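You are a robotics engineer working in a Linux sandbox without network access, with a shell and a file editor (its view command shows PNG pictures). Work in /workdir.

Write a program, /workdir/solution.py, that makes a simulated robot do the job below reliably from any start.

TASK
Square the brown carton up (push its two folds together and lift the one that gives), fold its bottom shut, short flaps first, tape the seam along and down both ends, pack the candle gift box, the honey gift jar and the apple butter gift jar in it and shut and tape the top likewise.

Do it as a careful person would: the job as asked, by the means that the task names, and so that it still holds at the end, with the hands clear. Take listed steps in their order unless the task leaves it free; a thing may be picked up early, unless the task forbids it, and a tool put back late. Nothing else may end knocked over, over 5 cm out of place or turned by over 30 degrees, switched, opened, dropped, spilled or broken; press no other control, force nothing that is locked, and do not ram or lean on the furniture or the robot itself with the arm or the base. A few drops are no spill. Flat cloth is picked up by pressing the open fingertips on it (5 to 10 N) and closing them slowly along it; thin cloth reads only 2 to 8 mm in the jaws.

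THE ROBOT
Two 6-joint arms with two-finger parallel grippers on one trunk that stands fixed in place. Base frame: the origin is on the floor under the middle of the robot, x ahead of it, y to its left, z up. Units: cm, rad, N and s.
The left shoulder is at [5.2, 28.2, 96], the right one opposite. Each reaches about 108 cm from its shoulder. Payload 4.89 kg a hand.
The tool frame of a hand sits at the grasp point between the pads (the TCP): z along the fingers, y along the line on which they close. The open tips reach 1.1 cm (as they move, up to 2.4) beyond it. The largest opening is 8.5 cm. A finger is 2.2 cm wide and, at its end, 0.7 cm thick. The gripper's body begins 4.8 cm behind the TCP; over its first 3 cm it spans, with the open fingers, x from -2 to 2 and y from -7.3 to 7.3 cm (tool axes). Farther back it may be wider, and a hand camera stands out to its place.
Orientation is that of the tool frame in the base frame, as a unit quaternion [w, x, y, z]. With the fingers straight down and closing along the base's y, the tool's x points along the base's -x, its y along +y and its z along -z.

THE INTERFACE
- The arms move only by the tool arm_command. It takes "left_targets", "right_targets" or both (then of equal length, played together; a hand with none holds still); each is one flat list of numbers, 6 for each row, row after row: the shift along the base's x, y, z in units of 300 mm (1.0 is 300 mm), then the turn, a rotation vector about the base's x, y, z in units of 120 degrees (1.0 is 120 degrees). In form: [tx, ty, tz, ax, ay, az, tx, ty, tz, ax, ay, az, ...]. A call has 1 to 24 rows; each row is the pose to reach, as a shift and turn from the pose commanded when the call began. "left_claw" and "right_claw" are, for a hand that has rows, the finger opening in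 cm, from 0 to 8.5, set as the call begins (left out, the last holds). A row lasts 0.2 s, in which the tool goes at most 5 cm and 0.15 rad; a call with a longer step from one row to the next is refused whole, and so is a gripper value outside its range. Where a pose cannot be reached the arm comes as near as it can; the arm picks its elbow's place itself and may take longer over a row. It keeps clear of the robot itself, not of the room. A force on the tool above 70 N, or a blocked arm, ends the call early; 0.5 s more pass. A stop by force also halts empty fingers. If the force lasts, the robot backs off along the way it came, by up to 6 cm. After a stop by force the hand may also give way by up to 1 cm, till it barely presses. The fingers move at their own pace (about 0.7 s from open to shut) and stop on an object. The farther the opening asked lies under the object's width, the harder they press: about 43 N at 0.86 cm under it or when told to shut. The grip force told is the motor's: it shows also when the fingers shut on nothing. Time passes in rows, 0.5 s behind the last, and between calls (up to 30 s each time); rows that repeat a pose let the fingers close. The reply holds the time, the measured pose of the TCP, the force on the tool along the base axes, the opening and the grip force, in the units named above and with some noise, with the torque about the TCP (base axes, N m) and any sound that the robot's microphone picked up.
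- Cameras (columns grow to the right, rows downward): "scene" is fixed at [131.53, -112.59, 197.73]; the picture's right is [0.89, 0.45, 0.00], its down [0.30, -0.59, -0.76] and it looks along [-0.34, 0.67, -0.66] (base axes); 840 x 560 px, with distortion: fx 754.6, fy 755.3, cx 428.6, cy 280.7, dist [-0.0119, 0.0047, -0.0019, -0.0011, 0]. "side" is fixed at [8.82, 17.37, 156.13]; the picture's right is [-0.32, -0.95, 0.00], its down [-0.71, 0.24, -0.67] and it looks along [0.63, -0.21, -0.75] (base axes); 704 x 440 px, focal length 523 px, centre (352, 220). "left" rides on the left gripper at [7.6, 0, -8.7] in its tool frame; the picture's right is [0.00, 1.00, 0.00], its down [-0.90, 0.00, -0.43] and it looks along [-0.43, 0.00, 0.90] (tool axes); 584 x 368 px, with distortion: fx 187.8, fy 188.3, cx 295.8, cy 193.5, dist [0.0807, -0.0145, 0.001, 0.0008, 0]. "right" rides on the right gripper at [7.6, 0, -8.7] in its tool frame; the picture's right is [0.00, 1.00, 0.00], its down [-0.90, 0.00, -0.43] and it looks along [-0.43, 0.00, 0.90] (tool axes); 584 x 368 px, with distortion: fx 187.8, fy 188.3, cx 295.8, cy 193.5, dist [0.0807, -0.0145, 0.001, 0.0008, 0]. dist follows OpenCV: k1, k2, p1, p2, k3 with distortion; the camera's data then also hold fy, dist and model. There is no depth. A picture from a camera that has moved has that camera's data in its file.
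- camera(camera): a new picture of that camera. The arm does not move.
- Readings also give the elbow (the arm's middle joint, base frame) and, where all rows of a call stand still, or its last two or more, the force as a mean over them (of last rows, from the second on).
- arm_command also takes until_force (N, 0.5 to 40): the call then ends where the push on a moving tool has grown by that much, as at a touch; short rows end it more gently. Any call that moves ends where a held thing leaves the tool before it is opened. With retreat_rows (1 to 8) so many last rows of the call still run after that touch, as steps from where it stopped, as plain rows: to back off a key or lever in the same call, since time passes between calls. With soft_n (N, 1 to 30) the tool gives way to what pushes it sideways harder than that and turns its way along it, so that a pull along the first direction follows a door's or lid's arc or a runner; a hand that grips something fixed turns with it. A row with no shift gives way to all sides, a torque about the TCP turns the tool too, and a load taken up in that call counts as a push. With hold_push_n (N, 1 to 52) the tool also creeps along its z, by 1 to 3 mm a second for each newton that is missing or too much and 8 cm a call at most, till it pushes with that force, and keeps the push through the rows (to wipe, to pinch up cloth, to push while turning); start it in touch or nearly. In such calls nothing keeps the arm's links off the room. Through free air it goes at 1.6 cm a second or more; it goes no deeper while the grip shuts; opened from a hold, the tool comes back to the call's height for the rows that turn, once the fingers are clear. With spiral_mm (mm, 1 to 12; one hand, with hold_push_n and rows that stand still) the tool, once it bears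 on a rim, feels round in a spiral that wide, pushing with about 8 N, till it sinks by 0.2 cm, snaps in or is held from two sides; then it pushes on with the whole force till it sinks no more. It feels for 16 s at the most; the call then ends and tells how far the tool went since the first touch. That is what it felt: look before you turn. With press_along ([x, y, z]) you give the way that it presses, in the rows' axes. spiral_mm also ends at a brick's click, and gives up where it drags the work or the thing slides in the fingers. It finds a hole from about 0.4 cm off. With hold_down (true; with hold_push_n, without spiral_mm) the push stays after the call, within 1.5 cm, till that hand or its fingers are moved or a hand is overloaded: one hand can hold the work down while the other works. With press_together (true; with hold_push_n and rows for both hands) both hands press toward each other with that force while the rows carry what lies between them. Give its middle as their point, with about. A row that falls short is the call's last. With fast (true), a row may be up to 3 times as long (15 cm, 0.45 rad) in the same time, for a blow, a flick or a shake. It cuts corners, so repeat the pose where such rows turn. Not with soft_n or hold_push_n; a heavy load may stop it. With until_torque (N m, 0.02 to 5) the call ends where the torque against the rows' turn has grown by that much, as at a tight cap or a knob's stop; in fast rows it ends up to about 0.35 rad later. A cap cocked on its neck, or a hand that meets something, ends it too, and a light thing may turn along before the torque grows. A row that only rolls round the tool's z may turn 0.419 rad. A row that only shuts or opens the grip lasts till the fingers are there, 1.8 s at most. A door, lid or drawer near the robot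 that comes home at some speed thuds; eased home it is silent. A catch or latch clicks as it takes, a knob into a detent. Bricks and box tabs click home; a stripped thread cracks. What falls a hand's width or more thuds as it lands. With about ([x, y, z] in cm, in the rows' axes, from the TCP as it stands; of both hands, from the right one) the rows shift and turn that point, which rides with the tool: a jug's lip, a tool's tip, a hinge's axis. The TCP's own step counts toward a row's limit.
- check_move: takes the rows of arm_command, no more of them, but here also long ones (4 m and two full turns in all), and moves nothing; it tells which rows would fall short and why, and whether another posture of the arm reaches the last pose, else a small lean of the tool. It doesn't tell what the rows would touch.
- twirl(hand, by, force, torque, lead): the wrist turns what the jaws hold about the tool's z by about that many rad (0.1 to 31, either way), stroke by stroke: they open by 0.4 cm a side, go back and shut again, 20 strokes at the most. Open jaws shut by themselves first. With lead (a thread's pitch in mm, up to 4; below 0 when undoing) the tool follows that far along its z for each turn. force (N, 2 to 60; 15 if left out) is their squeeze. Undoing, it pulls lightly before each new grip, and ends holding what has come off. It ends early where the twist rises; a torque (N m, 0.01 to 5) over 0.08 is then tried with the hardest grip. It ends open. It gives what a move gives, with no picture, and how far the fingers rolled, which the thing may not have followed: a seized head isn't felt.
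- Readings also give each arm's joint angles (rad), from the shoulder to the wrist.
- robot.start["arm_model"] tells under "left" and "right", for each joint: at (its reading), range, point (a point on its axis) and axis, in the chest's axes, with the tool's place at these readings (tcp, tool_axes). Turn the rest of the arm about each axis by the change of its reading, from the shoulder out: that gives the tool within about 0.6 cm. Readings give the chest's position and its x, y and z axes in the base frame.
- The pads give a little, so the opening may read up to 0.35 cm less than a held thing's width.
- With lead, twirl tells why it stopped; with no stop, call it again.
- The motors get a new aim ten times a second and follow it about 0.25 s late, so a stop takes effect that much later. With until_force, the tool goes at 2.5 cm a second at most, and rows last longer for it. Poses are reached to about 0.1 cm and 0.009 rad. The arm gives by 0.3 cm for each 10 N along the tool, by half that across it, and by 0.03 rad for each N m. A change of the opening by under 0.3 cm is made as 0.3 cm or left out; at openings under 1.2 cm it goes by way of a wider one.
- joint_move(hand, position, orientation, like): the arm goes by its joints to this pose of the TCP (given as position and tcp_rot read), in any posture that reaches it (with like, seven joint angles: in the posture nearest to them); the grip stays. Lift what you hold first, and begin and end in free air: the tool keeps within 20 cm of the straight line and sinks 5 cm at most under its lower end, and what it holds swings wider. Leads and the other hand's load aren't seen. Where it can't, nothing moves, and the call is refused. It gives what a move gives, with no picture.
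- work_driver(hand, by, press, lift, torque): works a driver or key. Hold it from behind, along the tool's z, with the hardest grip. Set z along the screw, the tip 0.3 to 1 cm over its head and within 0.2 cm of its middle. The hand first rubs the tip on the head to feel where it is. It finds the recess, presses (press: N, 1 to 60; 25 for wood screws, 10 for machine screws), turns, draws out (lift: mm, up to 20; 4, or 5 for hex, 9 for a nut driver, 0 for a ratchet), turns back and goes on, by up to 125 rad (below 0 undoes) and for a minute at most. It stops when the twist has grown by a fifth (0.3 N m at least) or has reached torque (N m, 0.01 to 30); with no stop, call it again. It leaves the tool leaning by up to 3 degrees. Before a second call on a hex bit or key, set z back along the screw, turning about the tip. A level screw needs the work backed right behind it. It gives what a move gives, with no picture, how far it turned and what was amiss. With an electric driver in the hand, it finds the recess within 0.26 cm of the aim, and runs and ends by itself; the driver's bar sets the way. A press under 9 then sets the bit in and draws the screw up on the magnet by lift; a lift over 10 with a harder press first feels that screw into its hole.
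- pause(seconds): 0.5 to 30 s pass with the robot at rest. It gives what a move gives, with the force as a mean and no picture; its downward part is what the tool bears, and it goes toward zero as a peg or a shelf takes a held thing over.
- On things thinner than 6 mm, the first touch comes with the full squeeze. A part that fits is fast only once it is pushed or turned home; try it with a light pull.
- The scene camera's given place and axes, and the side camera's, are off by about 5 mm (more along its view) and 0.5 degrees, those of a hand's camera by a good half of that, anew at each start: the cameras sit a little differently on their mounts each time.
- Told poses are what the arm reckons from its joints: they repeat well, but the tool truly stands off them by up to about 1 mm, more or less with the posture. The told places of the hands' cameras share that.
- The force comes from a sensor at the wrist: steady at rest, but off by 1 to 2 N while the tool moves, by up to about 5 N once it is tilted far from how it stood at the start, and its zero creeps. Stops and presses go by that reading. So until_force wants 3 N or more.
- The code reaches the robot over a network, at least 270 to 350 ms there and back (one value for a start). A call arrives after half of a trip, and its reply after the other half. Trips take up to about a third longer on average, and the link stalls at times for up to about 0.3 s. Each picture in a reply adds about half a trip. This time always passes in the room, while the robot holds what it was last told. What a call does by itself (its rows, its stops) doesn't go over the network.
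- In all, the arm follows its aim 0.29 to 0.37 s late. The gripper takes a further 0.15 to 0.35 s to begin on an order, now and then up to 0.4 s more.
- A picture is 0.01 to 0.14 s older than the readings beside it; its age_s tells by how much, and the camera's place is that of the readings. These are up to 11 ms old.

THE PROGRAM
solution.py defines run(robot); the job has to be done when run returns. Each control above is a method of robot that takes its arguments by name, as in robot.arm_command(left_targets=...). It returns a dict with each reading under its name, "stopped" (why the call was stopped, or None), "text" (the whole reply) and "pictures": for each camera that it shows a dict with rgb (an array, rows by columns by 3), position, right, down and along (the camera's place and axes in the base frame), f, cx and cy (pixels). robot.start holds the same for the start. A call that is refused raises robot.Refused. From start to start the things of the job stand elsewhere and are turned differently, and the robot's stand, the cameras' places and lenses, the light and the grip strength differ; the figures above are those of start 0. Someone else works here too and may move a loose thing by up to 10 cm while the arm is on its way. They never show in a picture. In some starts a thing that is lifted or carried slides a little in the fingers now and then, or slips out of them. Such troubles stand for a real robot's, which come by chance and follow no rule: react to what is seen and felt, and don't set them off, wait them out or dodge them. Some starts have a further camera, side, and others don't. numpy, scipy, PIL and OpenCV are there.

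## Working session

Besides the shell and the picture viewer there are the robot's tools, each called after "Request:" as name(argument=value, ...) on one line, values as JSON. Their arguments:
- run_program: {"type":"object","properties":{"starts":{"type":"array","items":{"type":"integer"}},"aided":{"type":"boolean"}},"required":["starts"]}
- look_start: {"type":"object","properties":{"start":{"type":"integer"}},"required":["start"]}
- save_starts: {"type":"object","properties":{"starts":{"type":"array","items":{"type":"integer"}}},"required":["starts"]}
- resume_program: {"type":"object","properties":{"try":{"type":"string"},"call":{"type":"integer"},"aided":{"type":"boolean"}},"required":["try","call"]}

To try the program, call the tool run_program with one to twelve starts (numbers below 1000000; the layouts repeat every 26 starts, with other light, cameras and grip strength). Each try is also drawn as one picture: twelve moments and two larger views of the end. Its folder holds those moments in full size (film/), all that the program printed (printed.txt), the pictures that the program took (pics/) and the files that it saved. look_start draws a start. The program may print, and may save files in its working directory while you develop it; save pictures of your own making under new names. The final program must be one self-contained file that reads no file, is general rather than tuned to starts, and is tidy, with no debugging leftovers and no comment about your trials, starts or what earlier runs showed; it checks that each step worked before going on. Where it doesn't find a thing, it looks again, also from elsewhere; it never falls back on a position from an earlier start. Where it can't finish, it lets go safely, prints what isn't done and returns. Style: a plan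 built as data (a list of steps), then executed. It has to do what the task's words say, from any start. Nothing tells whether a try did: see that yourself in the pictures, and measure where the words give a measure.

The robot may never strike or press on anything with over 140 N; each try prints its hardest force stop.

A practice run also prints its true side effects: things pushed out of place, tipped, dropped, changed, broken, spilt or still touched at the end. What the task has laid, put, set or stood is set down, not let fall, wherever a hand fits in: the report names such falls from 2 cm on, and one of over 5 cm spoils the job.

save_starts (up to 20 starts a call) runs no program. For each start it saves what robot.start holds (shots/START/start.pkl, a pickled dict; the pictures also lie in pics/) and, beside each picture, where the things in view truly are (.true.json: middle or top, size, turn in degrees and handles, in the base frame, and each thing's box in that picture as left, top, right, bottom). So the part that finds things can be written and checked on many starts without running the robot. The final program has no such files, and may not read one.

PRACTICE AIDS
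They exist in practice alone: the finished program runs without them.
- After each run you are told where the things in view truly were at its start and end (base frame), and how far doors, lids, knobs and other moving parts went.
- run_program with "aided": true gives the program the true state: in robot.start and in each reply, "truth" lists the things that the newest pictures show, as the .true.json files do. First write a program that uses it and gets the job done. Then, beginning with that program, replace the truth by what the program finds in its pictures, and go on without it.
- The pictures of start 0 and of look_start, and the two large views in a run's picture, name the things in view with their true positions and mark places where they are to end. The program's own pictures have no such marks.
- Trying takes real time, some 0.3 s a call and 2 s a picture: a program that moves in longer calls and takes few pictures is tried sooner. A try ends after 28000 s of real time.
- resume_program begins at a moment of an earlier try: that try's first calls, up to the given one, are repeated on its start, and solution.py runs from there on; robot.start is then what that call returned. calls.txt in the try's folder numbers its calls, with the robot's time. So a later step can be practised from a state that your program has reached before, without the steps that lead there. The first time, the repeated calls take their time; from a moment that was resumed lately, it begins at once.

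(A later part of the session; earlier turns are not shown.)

View /workdir/tmp/a.png

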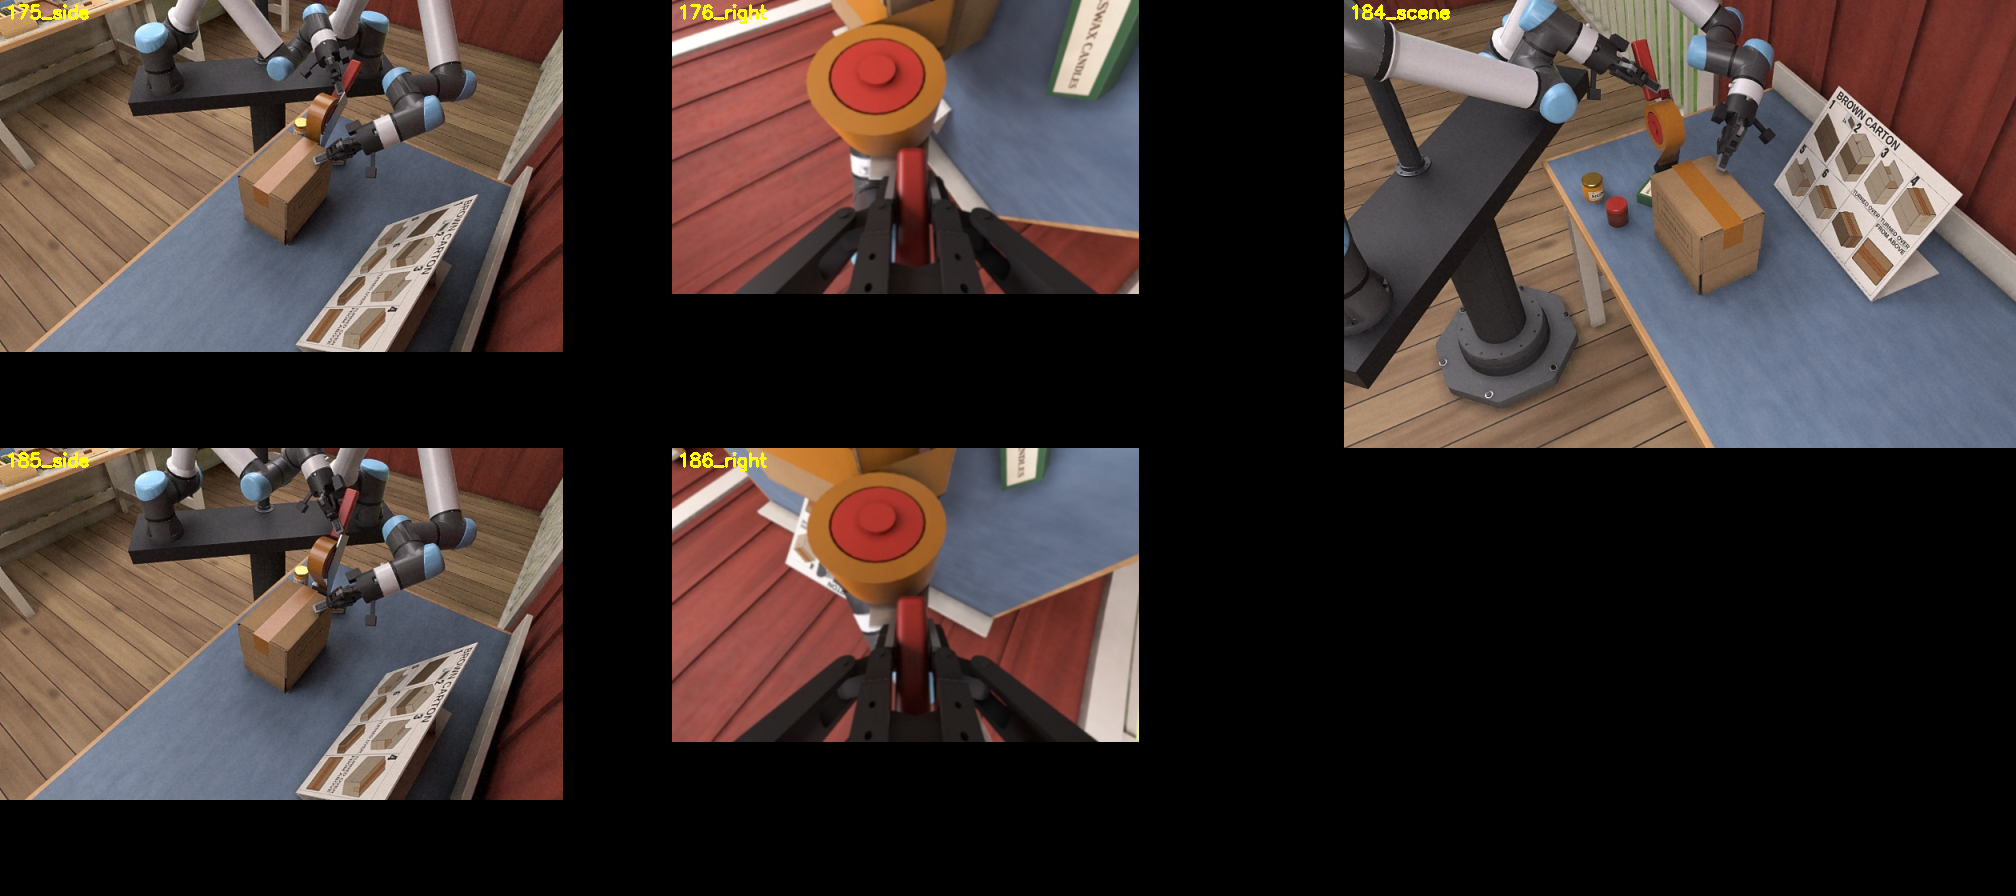

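```bash
cd /workdir/dev; wc -l *.py; cat geo.py kin.py rig.py
```

```text
   36 dbg.py
   15 e1.py
   18 e10.py
   22 e11.py
    2 e2.py
    7 e3.py
   19 e4.py
   11 e5.py
   17 e6.py
   16 e7.py
   20 e8.py
   10 e9.py
   15 fl.py
   47 geo.py
   22 gun.py
   28 gunlist.py
   59 kin.py
   17 ortho_all.py
   80 rig.py
   18 sheet.py
   38 st.py
   31 t.py
  548 total
import math
import re
import numpy as np
import cv2
from scipy.spatial.transform import Rotation as Rot

def V(*a): return np.array(a, float)
def unit(v):
    v = np.asarray(v, float); return v / np.linalg.norm(v)
def rotv(v): return Rot.from_rotvec(np.asarray(v, float)).as_matrix()
def logr(R): return Rot.from_matrix(R).as_rotvec()
def quat_mat(q): return Rot.from_quat([q[1], q[2], q[3], q[0]]).as_matrix()
def mat_quat(R):
    x, y, z, w = Rot.from_matrix(R).as_quat(); return [w, x, y, z]
def frame(z, y=None, x=None):
    z = unit(z)
    if y is not None:
        y = unit(y - z * np.dot(y, z)); return np.column_stack([np.cross(y, z), y, z])
    x = unit(x - z * np.dot(x, z)); return np.column_stack([x, np.cross(z, x), z])

class Cam:
    def __init__(s, p):
        s.rgb = p.get('rgb')
        s.pos = np.array(p['position'], float)
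        s.R = np.array([p['right'], p['down'], p['along']], float)
        s.K = np.array([[p['f'], 0, p['cx']], [0, p.get('fy', p['f']), p['cy']], [0, 0, 1]], float)
        s.dist = np.array(p.get('dist', [0] * 5), float)
    def project(s, P):
        P = np.atleast_2d(P); c = (P - s.pos) @ s.R.T
        x, y = c[:, 0] / c[:, 2], c[:, 1] / c[:, 2]
        k1, k2, p1, p2, k3 = s.dist; r = x * x + y * y
        g = 1 + k1 * r + k2 * r * r + k3 * r ** 3
        xd = x * g + 2 * p1 * x * y + p2 * (r + 2 * x * x); yd = y * g + p1 * (r + 2 * y * y) + 2 * p2 * x * y
        return np.column_stack([s.K[0, 0] * xd + s.K[0, 2], s.K[1, 1] * yd + s.K[1, 2]])
    def rays(s, uv):
        uv = np.asarray(uv, float).reshape(-1, 1, 2)
        n = cv2.undistortPoints(uv, s.K, s.dist).reshape(-1, 2)
        return np.column_stack([n, np.ones(len(n))]) @ s.R
    def on_plane(s, uv, z):
        d = s.rays(uv); return s.pos + d * ((z - s.pos[2]) / d[:, 2])[:, None]
    def ortho(s, x0, x1, y0, y1, z, res):
        X, Y = np.meshgrid(np.arange(x0, x1, res), np.arange(y1, y0, -res))
        P = np.column_stack([X.ravel(), Y.ravel(), np.full(X.size, z)])
        uv = s.project(P).astype(np.float32)
        c = (P - s.pos) @ s.R.T
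        uv[(c[:, 2] < 0.1) | (np.hypot(c[:, 0], c[:, 1]) > 2.0 * c[:, 2])] = -100
        return cv2.remap(s.rgb, uv[:, 0].reshape(X.shape), uv[:, 1].reshape(X.shape), cv2.INTER_LINEAR)
UP = V(0, 0, 1)
LIMITS = np.array([[-2.967, 2.967], [-1.658, 1.955], [0.035, 2.862], [-1.152, 4.765], [-2.967, 2.967], [-3.054, 3.054]])
MIRROR = np.diag([1.0, -1.0, 1.0])

def ik(h, p, R, wrist=1):
    if h == 'left': p, R = MIRROR @ p, MIRROR @ R @ MIRROR
    x, z = R[:, 0], R[:, 2]
    w2 = p - 24.2 * z - V(6, -42, 96)
    r = math.hypot(w2[0], w2[1])
    if r < 14: return None, -99
    q1 = math.atan2(w2[1], w2[0]) - math.asin(13.4 / r)
    e = V(math.cos(q1), math.sin(q1), 0); n = V(-e[1], e[0], 0)
    q5 = wrist * math.acos(np.clip(z @ n, -1, 1))
    psi = math.atan2(-wrist * (z @ e), -wrist * z[2])
    m = e * math.cos(psi) - UP * math.sin(psi)
    q6 = math.atan2(np.cross(-m, x) @ z, -m @ x)
    a, b = w2 @ e - 10 * (m @ e), w2[2] - 10 * m[2]
    d = math.hypot(a, b)
    q3 = math.acos(np.clip((d * d - 42.5 ** 2 - 39.2 ** 2) / (2 * 42.5 * 39.2), -1, 1))
    q2 = math.atan2(a, b) - math.atan2(39.2 * math.sin(q3), 42.5 + 39.2 * math.cos(q3))
    q4 = (q2 + q3 - psi + 1.33) % (2 * math.pi) - 1.33
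    return V(q1, q2, q3, q4, q5, q6), 81.7 - d

def fk(h, q):
    e = V(math.cos(q[0]), math.sin(q[0]), 0); n = V(-e[1], e[0], 0)
    psi = q[1] + q[2] - q[3]; m = e * math.cos(psi) - UP * math.sin(psi)
    s = V(6, -42, 96)
    el = s + 42.5 * (e * math.sin(q[1]) + UP * math.cos(q[1]))
    w1 = el + 39.2 * (e * math.sin(q[1] + q[2]) + UP * math.cos(q[1] + q[2]))
    w2 = w1 + 10 * m + 13.4 * n
    z = n * math.cos(q[4]) - math.sin(q[4]) * (e * math.sin(psi) + UP * math.cos(psi))
    R = frame(z, x=rotv(z * q[5]) @ -m); p = w2 + 24.2 * z
    return (MIRROR @ p, MIRROR @ R @ MIRROR) if h == 'left' else (p, R)

def swing(h, a, b, step=4.0, turn=0.13):
    qa, qb = ik(h, *a)[0], ik(h, *b)[0]
    n = max(1, math.ceil(np.abs(qb - qa).max() / turn))
    while True:
        path = [(a[0] + (b[0] - a[0]) * k / n, fk(h, qa + (qb - qa) * k / n)[1]) for k in range(n + 1)]
        path[0], path[-1] = a, b
        if all(np.linalg.norm(q[0] - p[0]) <= step and np.linalg.norm(logr(q[1] @ p[1].T)) <= turn for p, q in zip(path, path[1:])): return path[1:]
        n += 1

def arm_balls(h, p, R):
    q, reach = ik(h, p, R)
    if q is None: return None
    e = V(math.cos(q[0]), math.sin(q[0]), 0); n = V(-e[1], e[0], 0)
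    psi = q[1] + q[2] - q[3]; m = e * math.cos(psi) - UP * math.sin(psi)
    s = V(6, -42, 96)
    el = s + 42.5 * (e * math.sin(q[1]) + UP * math.cos(q[1]))
    w1 = el + 39.2 * (e * math.sin(q[1] + q[2]) + UP * math.cos(q[1] + q[2]))
    B = [(*(s + (el - s) * k + 13.8 * n), 6.2) for k in (0.5, 0.75, 1.0)] + [(*(el + 6 * n), 6.2), (*el, 6.2)]
    B += [(*(el + (w1 - el) * k + 0.7 * n), 4.5) for k in (0.2, 0.36, 0.52, 0.68, 0.84)]
    B += [(*(w1 + k * n), 4.5) for k in (-1.5, 4, 9)] + [(*(w1 + 13.4 * n + k * m), 4.5) for k in (-1.5, 4)]
    B = np.array(B)
    if h == 'left': B[:, 1] *= -1
    T = np.array([(0, 0, -25.7, 4.5), (0, 0, -20, 4.3), (0, 0, -15, 4.0), (0, 0, -11, 4.0), (7.8, 0, -9.5, 2.6), (4.5, 0, -11.5, 2.0), (0, 3.5, -6, 2.5), (0, -3.5, -6, 2.5)])
    T[:, :3] = p + T[:, :3] @ R.T
    return np.vstack([B, T]), q, reach
HANDS = ('left', 'right')

def between(a, b, step=4.0, turn=0.13):
    d = b[0] - a[0]; w = logr(b[1] @ a[1].T)
    n = max(1, math.ceil(np.linalg.norm(d) / step - 1e-6), math.ceil(np.linalg.norm(w) / turn - 1e-6))
    return [(a[0] + d * k / n, rotv(w * k / n) @ a[1]) for k in range(1, n + 1)]

class Rig:
    def __init__(s, robot):
        s.robot = robot; s.r = robot.start; s.truth = {}; s.axes = np.eye(3); s.origin = V(0, 0, 0)
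        s.note(robot.start)
        s.cmd = {h: s.pose(h) for h in HANDS}
    def note(s, r):
        if 'left_position' in r: s.r = r
        t = r.get('truth')
        if t:
            for k in (t['things'] if isinstance(t, dict) else t): s.truth[k['name']] = k
        return r
    def pose(s, h): return V(*s.r[h + '_position']), quat_mat(s.r[h + '_tcp_rot'])
    def force(s, h): return V(*s.r[h + '_contact_force'])
    def sync(s, h): s.cmd[h] = s.pose(h)
    def show(s, tag='', hands=HANDS):
        r = s.r
        print(tag, 't=%.1f' % r['t'], 'STOP ' + str(r['stopped'])[10:62] if r.get('stopped') else '', *[
            '| %s p %.1f %.1f %.1f e%.1f F %.1f %.1f %.1f w%.1f' % (h[0], *(s.axes.T @ (s.pose(h)[0] - s.origin)), np.linalg.norm(s.cmd[h][0] - s.pose(h)[0]),
             *(s.axes.T @ s.force(h)), r[h + '_grip_width']) for h in hands])
    def rows(s, paths, claws=None, **kw):
        n = max(len(p) for p in paths.values())
        paths = {h: list(p) + [p[-1]] * (n - len(p)) for h, p in paths.items()}
        i = 0
        while i < n:
            args = dict(kw)
            for h, p in paths.items():
                p0, R0 = s.cmd[h]
                args[h + '_targets'] = [float(x) for q, R in p[i:i + 24] for x in (*((q - p0) / 30), *(logr(R @ R0.T) / (2 * math.pi / 3)))]
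                if claws and h in claws and i == 0: args[h + '_claw'] = claws[h]
            r = s.note(s.robot.arm_command(**args))
            for h, p in paths.items(): s.cmd[h] = p[i:i + 24][-1]
            extra = [l for l in r['text'].split('\n') if not l.startswith(('t:', 'left_', 'right_', 'chest', 'stopped in')) and 'joints allow' not in l]
            if extra: print('   !!', extra)
            if r['stopped'] or 'out of reach' in r['text'] or 'soft_n' in kw or 'hold_push_n' in kw:
                for h in paths: s.sync(h)
            if not r['stopped']: i += 24
            elif 'left the tool' in r['stopped']:
                print('   (left the tool)'); i += max(int(re.search(r'row (\d+)', r['stopped'])[1]) - 2, 0); claws = None
            else: break
        return r
    def go(s, h, *poses, step=4.0, turn=0.13, claw=None, **kw):
        path = []; a = s.cmd[h]
        for b in poses:
            b = (V(*b[0]), a[1] if b[1] is None else b[1])
            path += between(a, b, step, turn); a = b
        return s.rows({h: path}, None if claw is None else {h: claw}, **kw)
    def both(s, left, right, step=4.0, turn=0.13, claws=None, **kw):
        paths = {'left': [], 'right': []}; a = dict(s.cmd)
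        for b in zip(left, right):
            b = {h: (V(*x[0]), a[h][1] if x[1] is None else x[1]) for h, x in zip(HANDS, b)}
            n = max(len(between(a[h], b[h], step, turn)) for h in HANDS)
            for h in HANDS:
                d = b[h][0] - a[h][0]; w = logr(b[h][1] @ a[h][1].T)
                paths[h] += [(a[h][0] + d * k / n, rotv(w * k / n) @ a[h][1]) for k in range(1, n + 1)]
            a = b
        return s.rows(paths, claws, **kw)
    def shift(s, h, d, **kw): return s.go(h, (s.cmd[h][0] + V(*d), None), **kw)
    def claw(s, h, w, n=1): return s.rows({h: [s.cmd[h]] * n}, {h: w})
    def jump(s, h, p, R, like=None):
        kw = {} if like is None else {'like': [float(x) for x in like]}
        r = s.note(s.robot.joint_move(hand=h, position=[float(x) for x in p], orientation=[float(x) for x in mat_quat(R)], **kw))
        s.sync(h); return r
    def look(s, name):
        return Cam(s.note(s.robot.camera(camera=name))['pictures'][name])
    def aim(s, h, eye, at, right):
        along = unit(V(*at) - V(*eye)); right = unit(V(*right) - along * np.dot(right, along))
        C = np.column_stack([right, np.cross(along, right), along])
        T = np.column_stack([[0, 1, 0], unit([-0.9032, 0, -0.4292]), unit([-0.4292, 0, 0.9032])])
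        R = C @ T.T
        return V(*eye) - R @ V(7.6, 0, -8.7), R
    def swing(s, goals, claws=None):
        paths = {h: swing(h, s.cmd[h], b) for h, b in goals.items()}
        return s.rows(paths, claws)
```

```bash
cd /workdir/dev; cat dbg.py st.py gun.py fl.py; cat mk.sh lib.sh lg.sh sheet.py
```

```text
def tr(g, tag=''):
    T = g.truth; r = g.r.get('truth') or []
    now = {t['name'] for t in r}
    def a(n):
        n = 'brown carton ' + n
        return ('%.0f' % T[n]['now'] + ('' if n in now else '?')) if n in T else '-'
    c = T.get('brown carton', {})
    print('   T', tag, 'wall', wall(g), 'bot', *[a(s + ' bottom flap') for s in ('left', 'right', 'front', 'back')],
          'top', *[a(s + ' top flap') for s in ('left', 'right', 'front', 'back')], 'c', c.get('centre'), c.get('yaw'), c.get('tilt'), '' if 'brown carton' in now else '?')
def pq(g, h, p, R):
    q, m = ik(h, V(*p), R); print('   ik', h, np.round(q, 2), round(m, 1))
import sys, io
_out = open('log.txt', 'w')
def print(*a, **k):
    _out.write(' '.join(str(x) for x in a) + '\n'); _out.flush()

def wall(g):
    for t in g.r.get('truth') or []:
        if t['name'] in ('brown carton right wall', 'brown carton left wall'): return t['now']
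def cframe(g):
    c = g.truth['brown carton']; yaw = math.radians(c['yaw']); O = V(*c['centre'][:2], 74)
    u = V(math.cos(yaw), math.sin(yaw), 0); v = np.cross(UP, u)
    g.origin = O; g.axes = np.column_stack([u, v, UP]); return O, u, v
def rad(d): return math.radians(d)
def setframe(g, x, y, yaw):
    yaw = rad(yaw); O = V(x, y, 74); u = V(math.cos(yaw), math.sin(yaw), 0); v = np.cross(UP, u)
    g.origin = O; g.axes = np.column_stack([u, v, UP]); return O, u, v
def chk(tag, L=None, R=None):
    out = []; B = {}
    for h, x in (('left', L), ('right', R)):
        if x is None: continue
        B[h], q, m = arm_balls(h, *x)
        out.append('%s q%s reach %.1f low %.1f' % (h[0], np.round(q, 1), m, (B[h][:, 2] - B[h][:, 3]).min() - 74))
    if len(B) == 2:
        a, b = B['left'], B['right']; out.append('gap %.1f' % (np.linalg.norm(a[:, None, :3] - b[None, :, :3], axis=2) - a[:, None, 3] - b[None, :, 3]).min())
    print('   chk', tag, *out)
def tip_reach(w): return float(np.interp(w, [0, 3, 5, 7, 8.5], [2.4, 2.3, 2.05, 1.6, 1.1]))
def fold_pose(O, u, th, pen=0.0, depth=1.5, lean=0):
    t = rad(th); l = rad(lean); v = np.cross(UP, u)
    R = rotv(-v * l) @ frame(-UP, x=u)
    n = u * math.cos(l) + UP * math.sin(l)
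    c = O + u * (11 + 15 * math.cos(t)) + UP * (0.35 + 15 * math.sin(t))
    c = c + n * (0.35 * max(math.cos(l - t + math.pi / 2), math.sin(l)) - pen)
    return c - R @ V(-1.1, 0, 2.05 - depth), R
def square1(g):
    O, u, v = cframe(g)
    R0 = frame(-UP, x=-u); R1 = frame(-UP, x=u)
    pL = O + u * -13.0 + UP * 3.2; pR = O + u * 28.3 + UP * 3.2
    g.both([(pL + UP * 8, R0), (pL, R0)], [(pR + UP * 8, R1), (pR, R1)], claws={'left': 5, 'right': 5})
    for h in HANDS:
        g.shift(h, (0, 0, -3), step=0.3, until_force=4); g.shift(h, (0, 0, 0.05))
    g.shift('right', -u * 4, step=0.25, until_force=8); g.show('met')
    pl, pr = g.pose('left')[0], g.pose('right')[0]
    O = pl + u * 12.1; O[2] = 74; g.origin = O
    g.both([(pl + u * 1.4, R0)], [(pr - u * 1.65, R1)], step=0.2); g.show(wall(g))
    L = []; Rr = []
    for th, pen, depth, lp in ((5, 1.65, 1.0, 1.4), (10, 1.6, 1.0, 1.4), (20, 1.0, 1.0, 0.8), (30, 0.5, 1.3, 0.4), (45, 0.3, 1.6, 0.2), (60, 0.1, 1.6, 0.0)):
        L.append((pl + u * lp, R0)); Rr.append(fold_pose(O, u, th, pen, depth))
    g.both(L, Rr, step=0.6); g.show(wall(g)); tr(g)
    b = rad(38); RL = rotv(-v * b) @ R0
    pl2 = O + u * -11.5 + UP * (0.25 + 2.2 * math.sin(b)) - RL @ V(-1.1, 0, 2.05)
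    g.go('left', (pl - u * 0.5, R0), (pl2 - u * 0.5, RL), (pl2, RL), step=1, turn=0.08); g.show(wall(g)); tr(g)
    lean = lambda th: float(np.interp(th, [60, 85, 105, 115, 135], [0, 25, 45, 55, 55]))
    for a in (70, 85, 105, 115, 135): pq(g, 'right', *fold_pose(O, u, a, 0, 1.6, lean(a)))
    g.go('right', *[fold_pose(O, u, a, 0.1, 1.6, lean(a)) for a in range(65, 106, 5)], step=1.3); g.show(wall(g)); tr(g)
    g.look('scene')
    g.both([(pl2 - u * 6 + UP * 3, RL), (pl2 - u * 14 + UP * 12, RL)], [fold_pose(O, u, a, 0.2, 1.6, lean(a)) for a in (108, 112)], step=2); g.show(wall(g)); tr(g)
    for k, hold in enumerate((0, 10, 0)):
        g.go('right', *[fold_pose(O, u, a, 0.2, 1.6, lean(a)) for a in range(115, 136, 5)], step=1.0); g.show(wall(g)); tr(g)
        if k == 0: g.look('scene')
        if hold: g.note(g.robot.pause(seconds=hold)); g.show()
        g.go('right', *[fold_pose(O, u, a, 0.2, 1.6, lean(a)) for a in range(130, 109, -5)], step=1.0); g.show(wall(g))
    g.go('right', *[fold_pose(O, u, a, 0.0 if a > 95 else -0.2, 1.6, lean(a)) for a in range(105, 59, -5)], step=1.3); g.show(wall(g)); tr(g)
    g.note(g.robot.pause(seconds=10)); tr(g)
ROLLER = V(23.4, -3.2, 0)
def gun_truth(g):
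    t = g.truth['red tape gun']; yaw = rad(t['yaw']); a = V(math.cos(yaw), math.sin(yaw), 0); b = np.cross(UP, a)
    o = V(*t['centre']) - 9.3 * a - 2.1 * b; o[2] = 76.9
    return o, np.column_stack([a, b, UP])
BETA = rad(45)
GRIP = (V(3.5, 0, 0.4), frame(V(math.sin(BETA), 0, -math.cos(BETA)), x=V(1, 0, 1)))
def tool_of_gun(o, G): return o + G @ GRIP[0], G @ GRIP[1]
def gun_pose(roller, t, alpha):
    al = rad(alpha); a = -UP * math.cos(al) - t * math.sin(al); c = np.cross(UP, t)
    G = np.column_stack([a, np.cross(c, a), c])
    return tool_of_gun(roller - G @ ROLLER, G)
def ft(g, h='right'):
    print('     F', np.round(g.axes.T @ g.force(h), 1), 'T', np.round(g.axes.T @ V(*g.r[h + '_ft_torque']), 2), 'w', g.r[h + '_grip_width'], g.r[h + '_grip_force'])
def take_gun(g):
    o, G = gun_truth(g)
    p, R = tool_of_gun(o, G); pq(g, 'right', p, R)
    g.go('right', (p + UP * 12 - R[:, 2] * 3, R), claw=5.5); g.look('right')
    o, G = gun_truth(g); p, R = tool_of_gun(o, G); print(g.truth['red tape gun'])
    g.go('right', (p - R[:, 2] * 3 + UP * 3, R), (p, R), step=1.5); g.show()
    g.claw('right', 0, 2); g.show(); ft(g); g.look('right')
    g.shift('right', (0, 0, 10), step=1.5); g.show(); ft(g); g.look('right'); print(g.truth['red tape gun'])
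def tip_reach(w): return float(np.interp(w, [0, 3, 5, 7, 8.5], [2.4, 2.3, 2.05, 1.6, 1.1]))
def touch(P, n, R, w):
    k = -R.T @ n; tip = V(0, 0, tip_reach(w))
    return P - R @ tip + n * (1.1 * abs(k[0]) + (w / 2 + 0.7) * abs(k[1])), R
def side_pose(c, out, roll_axis, roll, gap, w=6.0, gamma=60):
    d = rotv(roll_axis * rad(roll)) @ -UP; z = -out * math.cos(rad(gamma)) + d * math.sin(rad(gamma))
    return touch(c + out * (11.35 + gap), out, frame(z, x=out), w)
def tip_poses(c, u, roll, gap): return side_pose(c, -u, u, roll, gap), side_pose(c, u, u, roll, gap)
def two(g, pairs, **kw): return g.both([p[0] for p in pairs], [p[1] for p in pairs], **kw)
def yaw_dir(d): return V(math.cos(rad(d)), math.sin(rad(d)), 0)
def flap_pose(c, out, half, th, r, lean, w, gap=0.0):
    t = rad(th); l = rad(lean)
    d = UP * math.cos(t) - out * math.sin(t); n = out * math.cos(t) + UP * math.sin(t)
    R = frame(-UP * math.cos(l) - out * math.sin(l), x=out)
    return touch(c + out * half + d * r + n * (0.35 + gap), n, R, w)
#!/bin/bash
cd /workdir/dev; cat geo.py kin.py rig.py dbg.py "$@" > ../solution.py
#!/bin/bash
cd /workdir/dev; cat geo.py kin.py rig.py dbg.py "$@" | sed "s/^_out = open('log.txt', 'w')/_out = sys.stdout/" > /workdir/tmp/lib.py
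#!/bin/bash
d=$(ls -dt /workdir/runs/*/ | head -1); echo $d; cat $d/log.txt | cut -c1-${1:-260}
import sys,glob,cv2,numpy as np,os
# usage: sheet.py run_dir pattern cols scale [first last]
d=sys.argv[1]
if d=='last': d=sorted(glob.glob('/workdir/runs/*'),key=os.path.getmtime)[-1]
elif not os.path.isdir(d): d=sorted(glob.glob('/workdir/runs/%s*'%d))[-1]
pat=sys.argv[2]; cols=int(sys.argv[3]); sc=float(sys.argv[4])
fs=sorted(f for p in pat.split(',') for f in glob.glob(f'{d}/pics/*{p}.png') if not os.path.basename(f).startswith('000'))
fs.sort(key=lambda f:int(os.path.basename(f).split('_')[0]))
if len(sys.argv)>5: fs=fs[int(sys.argv[5]):(int(sys.argv[6]) if len(sys.argv)>6 else None)]
ims=[]
for f in fs:
    im=cv2.imread(f); im=cv2.resize(im,None,fx=sc,fy=sc,interpolation=cv2.INTER_CUBIC if sc>1 else cv2.INTER_AREA)
    cv2.putText(im,os.path.basename(f)[:-4],(5,18),0,0.6,(0,255,255),2); ims.append(im)
H=max(i.shape[0] for i in ims); W=max(i.shape[1] for i in ims)
ims=[cv2.copyMakeBorder(i,0,H-i.shape[0],0,W-i.shape[1],0) for i in ims]
while len(ims)%cols: ims.append(ims[0]*0)
cv2.imwrite('/workdir/tmp/a.png',np.vstack([np.hstack(ims[i:i+cols]) for i in range(0,len(ims),cols)]))
print(d,len(fs))
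```

```bash
cd /workdir/dev; for f in e6.py e7.py e8.py e9.py e10.py e11.py; do echo "#### $f"; cat $f; done; ls /workdir/runs | tail -30
```

```text
#### e6.py
def run(robot):
    g = Rig(robot); O, u, v = setframe(g, 69.5, -8.1, -39)
    c0 = O + UP * 7.85; c1 = V(68, -2, 74 + 13.05); u1 = yaw_dir(-45)
    r0 = 55
    chk('a', *tip_poses(c0, u, r0, 0)); chk('b', *tip_poses(c1, u1, r0 - 90, 0))
    g.shift('right', u * 3)
    two(g, [tip_poses(c0 + UP * 5, u, 20, 5), tip_poses(c0, u, r0, 2)], claws={'left': 6, 'right': 6}); g.show()
    two(g, [tip_poses(c0, u, r0, 0.3)], step=0.5); g.show(); tr(g)
    two(g, [tip_poses(c0, u, r0, -0.3)], step=0.2); g.show(); tr(g); g.look('scene')
    P = []
    for k in np.linspace(0, 1, 13):
        a = rad(90 * k); c = c0 + (c1 - c0) * k; c[2] = 74 + 7.85 * math.cos(a) + 13.05 * math.sin(a) + 1.5
        P.append(tip_poses(c, yaw_dir(-39 - 6 * k), r0 - 90 * k, -0.3))
    two(g, P, step=1.5); g.show(); tr(g); g.look('scene')
    two(g, [tip_poses(c1, u1, r0 - 90, -0.3)], step=0.4); g.show(); tr(g)
    two(g, [tip_poses(c1, u1, r0 - 90, 0.5), tip_poses(c1, u1, r0 - 90, 3)], step=0.6); g.show(); tr(g); g.look('scene')
    print([t for t in g.r['truth'] if 'wall' in t['name'] or t['name'] == 'brown carton' or 'inside' in t['name']])
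#### e7.py
def run(robot):
    g = Rig(robot); O, u, v = setframe(g, 69.7, -1.7, -44)
    c = O + UP * 18.6
    def lp(th, r=4.5, gap=0.0): return flap_pose(c, v, 7.5, th, r, 25, 6, gap), flap_pose(c, -v, 7.5, th, r, 25, 6, gap)
    for th in (0, 90): chk(th, *lp(th))
    up = lambda P, d: [(p + UP * d, R) for p, R in P]
    two(g, [up([g.cmd['left'], g.cmd['right']], 8)])
    a = up(lp(0, 5.5, 3), 5)
    g.swing({'left': a[0], 'right': a[1]}, claws={'left': 6, 'right': 6}); g.show()
    two(g, [lp(0, 5.5, 3), lp(0, 5.5, 1.0)]); g.show()
    for a, b in ((0, 15), (15, 30), (30, 60), (60, 80), (80, 90), (90, 95), (95, 100), (100, 105), (105, 110)):
        two(g, [lp(th, 5.5 - th / 100) for th in range(a, b + 1, 5)], step=0.6); g.show(b); tr(g)
        if max(abs(g.force(h)[2]) for h in HANDS) > 16: break
    g.look('scene'); g.note(robot.pause(seconds=15)); g.show()
    two(g, [lp(th, 4.6) for th in range(b, 19, -5)], step=0.7); g.show(); tr(g)
    g.look('scene')
#### e8.py
def run(robot):
    g = Rig(robot); O, u, v = setframe(g, 69.9, -1.8, -44)
    c = O + UP * 18.45
    def lp(th, r=4.5, gap=0.0): return flap_pose(c, v, 7.5, th, r, 25, 6, gap), flap_pose(c, -v, 7.5, th, r, 25, 6, gap)
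    two(g, [lp(th, 4.6) for th in range(65, 19, -5)] + [lp(20, 6, 3)], step=0.9); g.show(); tr(g)
    up = lambda P, d: [(p + UP * d, R) for p, R in P]
    two(g, [up([g.cmd['left'], g.cmd['right']], 6)]); g.look('scene'); tr(g)
    p, R = g.aim('right', (88, -38, 108), (112, -36, 76), (0, 1, 0))
    g.go('right', (V(75, -35, 108), None)); g.swing({'right': (p, R)}); g.look('right')
    take_gun(g)
    g.shift('right', (-15, -8, 20))
    g.swing({'right': gun_pose(c + u * 20 + UP * 2, -u, 0)}); g.show(); ft(g)
    R = frame(-UP * math.cos(rad(25)) + u * math.sin(rad(25)), x=-u)
    def hp(th, r=5.6):
        w = min(8.5, 2 * (7.5 - r * math.sin(rad(th)) + 0.35 * math.cos(rad(th))))
        return touch(c - u * 3 + UP * (r * math.cos(rad(th)) + 0.35 * math.sin(rad(th))), UP, R, w), w
    g.swing({'left': (hp(30)[0][0] + UP * 5, R)}, claws={'left': 8.5}); g.look('left')
    for th in (30, 40, 47, 55, 65, 80, 90):
        P, w = hp(th); g.go('left', P, claw=w, step=0.4); g.show('%d %.1f' % (th, w)); tr(g)
    g.shift('left', (0, 0, -0.6), step=0.3); g.show(); tr(g); g.look('scene')
#### e9.py
def run(robot):
    g = Rig(robot); O, u, v = setframe(g, 69.9, -1.8, -44)
    top = 18.85
    g.go('right', gun_pose(O + u * 15 + UP * (top - 5.5), -u, 0)); g.show(); ft(g)
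    g.shift('right', -u * 4, step=0.25, until_force=3); g.show(); ft(g)
    g.shift('right', -u * 0.6); g.show(); ft(g); g.look('scene')
    for k in range(3):
        g.shift('right', UP * 1.5, step=0.5); g.show(); ft(g)
    g.look('scene'); g.look('right'); g.look('side'); tr(g)
    print([t for t in g.truth.values() if 'tape' in t['name']])
#### e10.py
def run(robot):
    g = Rig(robot); O, u, v = setframe(g, 69.9, -1.8, -44)
    top = 18.85; r = 1.25
    g.cmd['right'] = (g.pose('right')[0], gun_pose(O, -u, 0)[1])
    g.shift('left', (0, 0, -0.6)); g.show()
    def at(x, z, al=0): return gun_pose(O + u * x + UP * z, -u, al)
    def corner(x0, a, pen): return x0 + (r - pen) * math.cos(rad(a)), top + (r - pen) * math.sin(rad(a))
    g.go('right', at(12.0, top), step=0.4); g.show(); ft(g)
    for a in (30, 60, 90):
        g.go('right', at(*corner(11.3, a, 0.5)), step=0.25); g.show(a); ft(g)
    for x in (9, 6, 3):
        g.go('right', at(x, top + r - 0.5), step=0.6); g.show(x); ft(g); tr(g)
    g.look('scene')
    g.shift('left', (0, 0, 3), step=0.5); g.show(); tr(g)
    g.shift('left', -u * 25 + v * 10 + UP * 5); g.show(); tr(g)
    for x, al in ((0, 5), (-4, 20), (-8, 35), (-11, 45)):
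        g.go('right', at(x, top + r - 0.5, al), step=1.2); g.show(x); ft(g); tr(g)
    g.look('scene'); g.look('side'); g.look('right')
#### e11.py
def run(robot):
    g = Rig(robot); O, u, v = setframe(g, 69.9, -1.8, -44)
    top = 18.85; r = 1.25
    def at(x, z, al=0): return gun_pose(O + u * x + UP * z, -u, al)
    g.cmd['right'] = at(3, top + r - 0.5)
    R = frame(-UP - v * math.tan(rad(55)) + u * math.tan(rad(50)), x=v)
    P = touch(O + v * 5.8 - u * 4 + UP * top, UP, R, 0)
    g.swing({'left': (P[0] + v * 8 + UP * 4 - u * 6, R)}, claws={'left': 0})
    g.go('left', (P[0] + UP * 1.5, R)); g.show()
    g.go('left', (P[0] - UP * 0.9, R), step=0.3); g.show()
    for x, al in ((-4, 20), (-10, 35)):
        g.go('right', at(x, top + r - 0.55, al), step=1.2); g.show(x); ft(g)
    def corner(x0, a, pen): return x0 + (r - pen) * math.cos(rad(a)), top + (r - pen) * math.sin(rad(a))
    for a, pen, al in ((90, 0.5, 35), (120, 0.35, 40), (150, 0.3, 45), (180, 0.3, 50)):
        g.go('right', at(*corner(-11.35, a, pen), al), step=0.25); g.show(a); ft(g)
    for z in (1.5, 4, 6):
        g.go('right', at(-12.3, top - z, 56), step=0.5); g.show(z); ft(g)
    g.look('side'); g.look('right'); tr(g)
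    for al in (50, 45, 40, 35, 30):
        g.go('right', at(-12.3 - max(0, 50 - al) * 0.035, top - 6, al), step=0.8); g.show(al); ft(g)
    g.shift('right', -u * 5, step=0.5); g.show(); ft(g)
    g.look('scene'); g.look('side'); g.look('right'); tr(g)
003_start4
004_start4
005_start0
006_start18
007_start18
008_start18
009_start19
009_start9
010_start18
011_start18
012_start18
013_start18
014_start18
015_start18
016_start18
017_start18
018_start18
019_start18
020_start18
021_start18
022_start18
023_start18
024_start18
025_start18
026_start18
027_start18
028_start18
```

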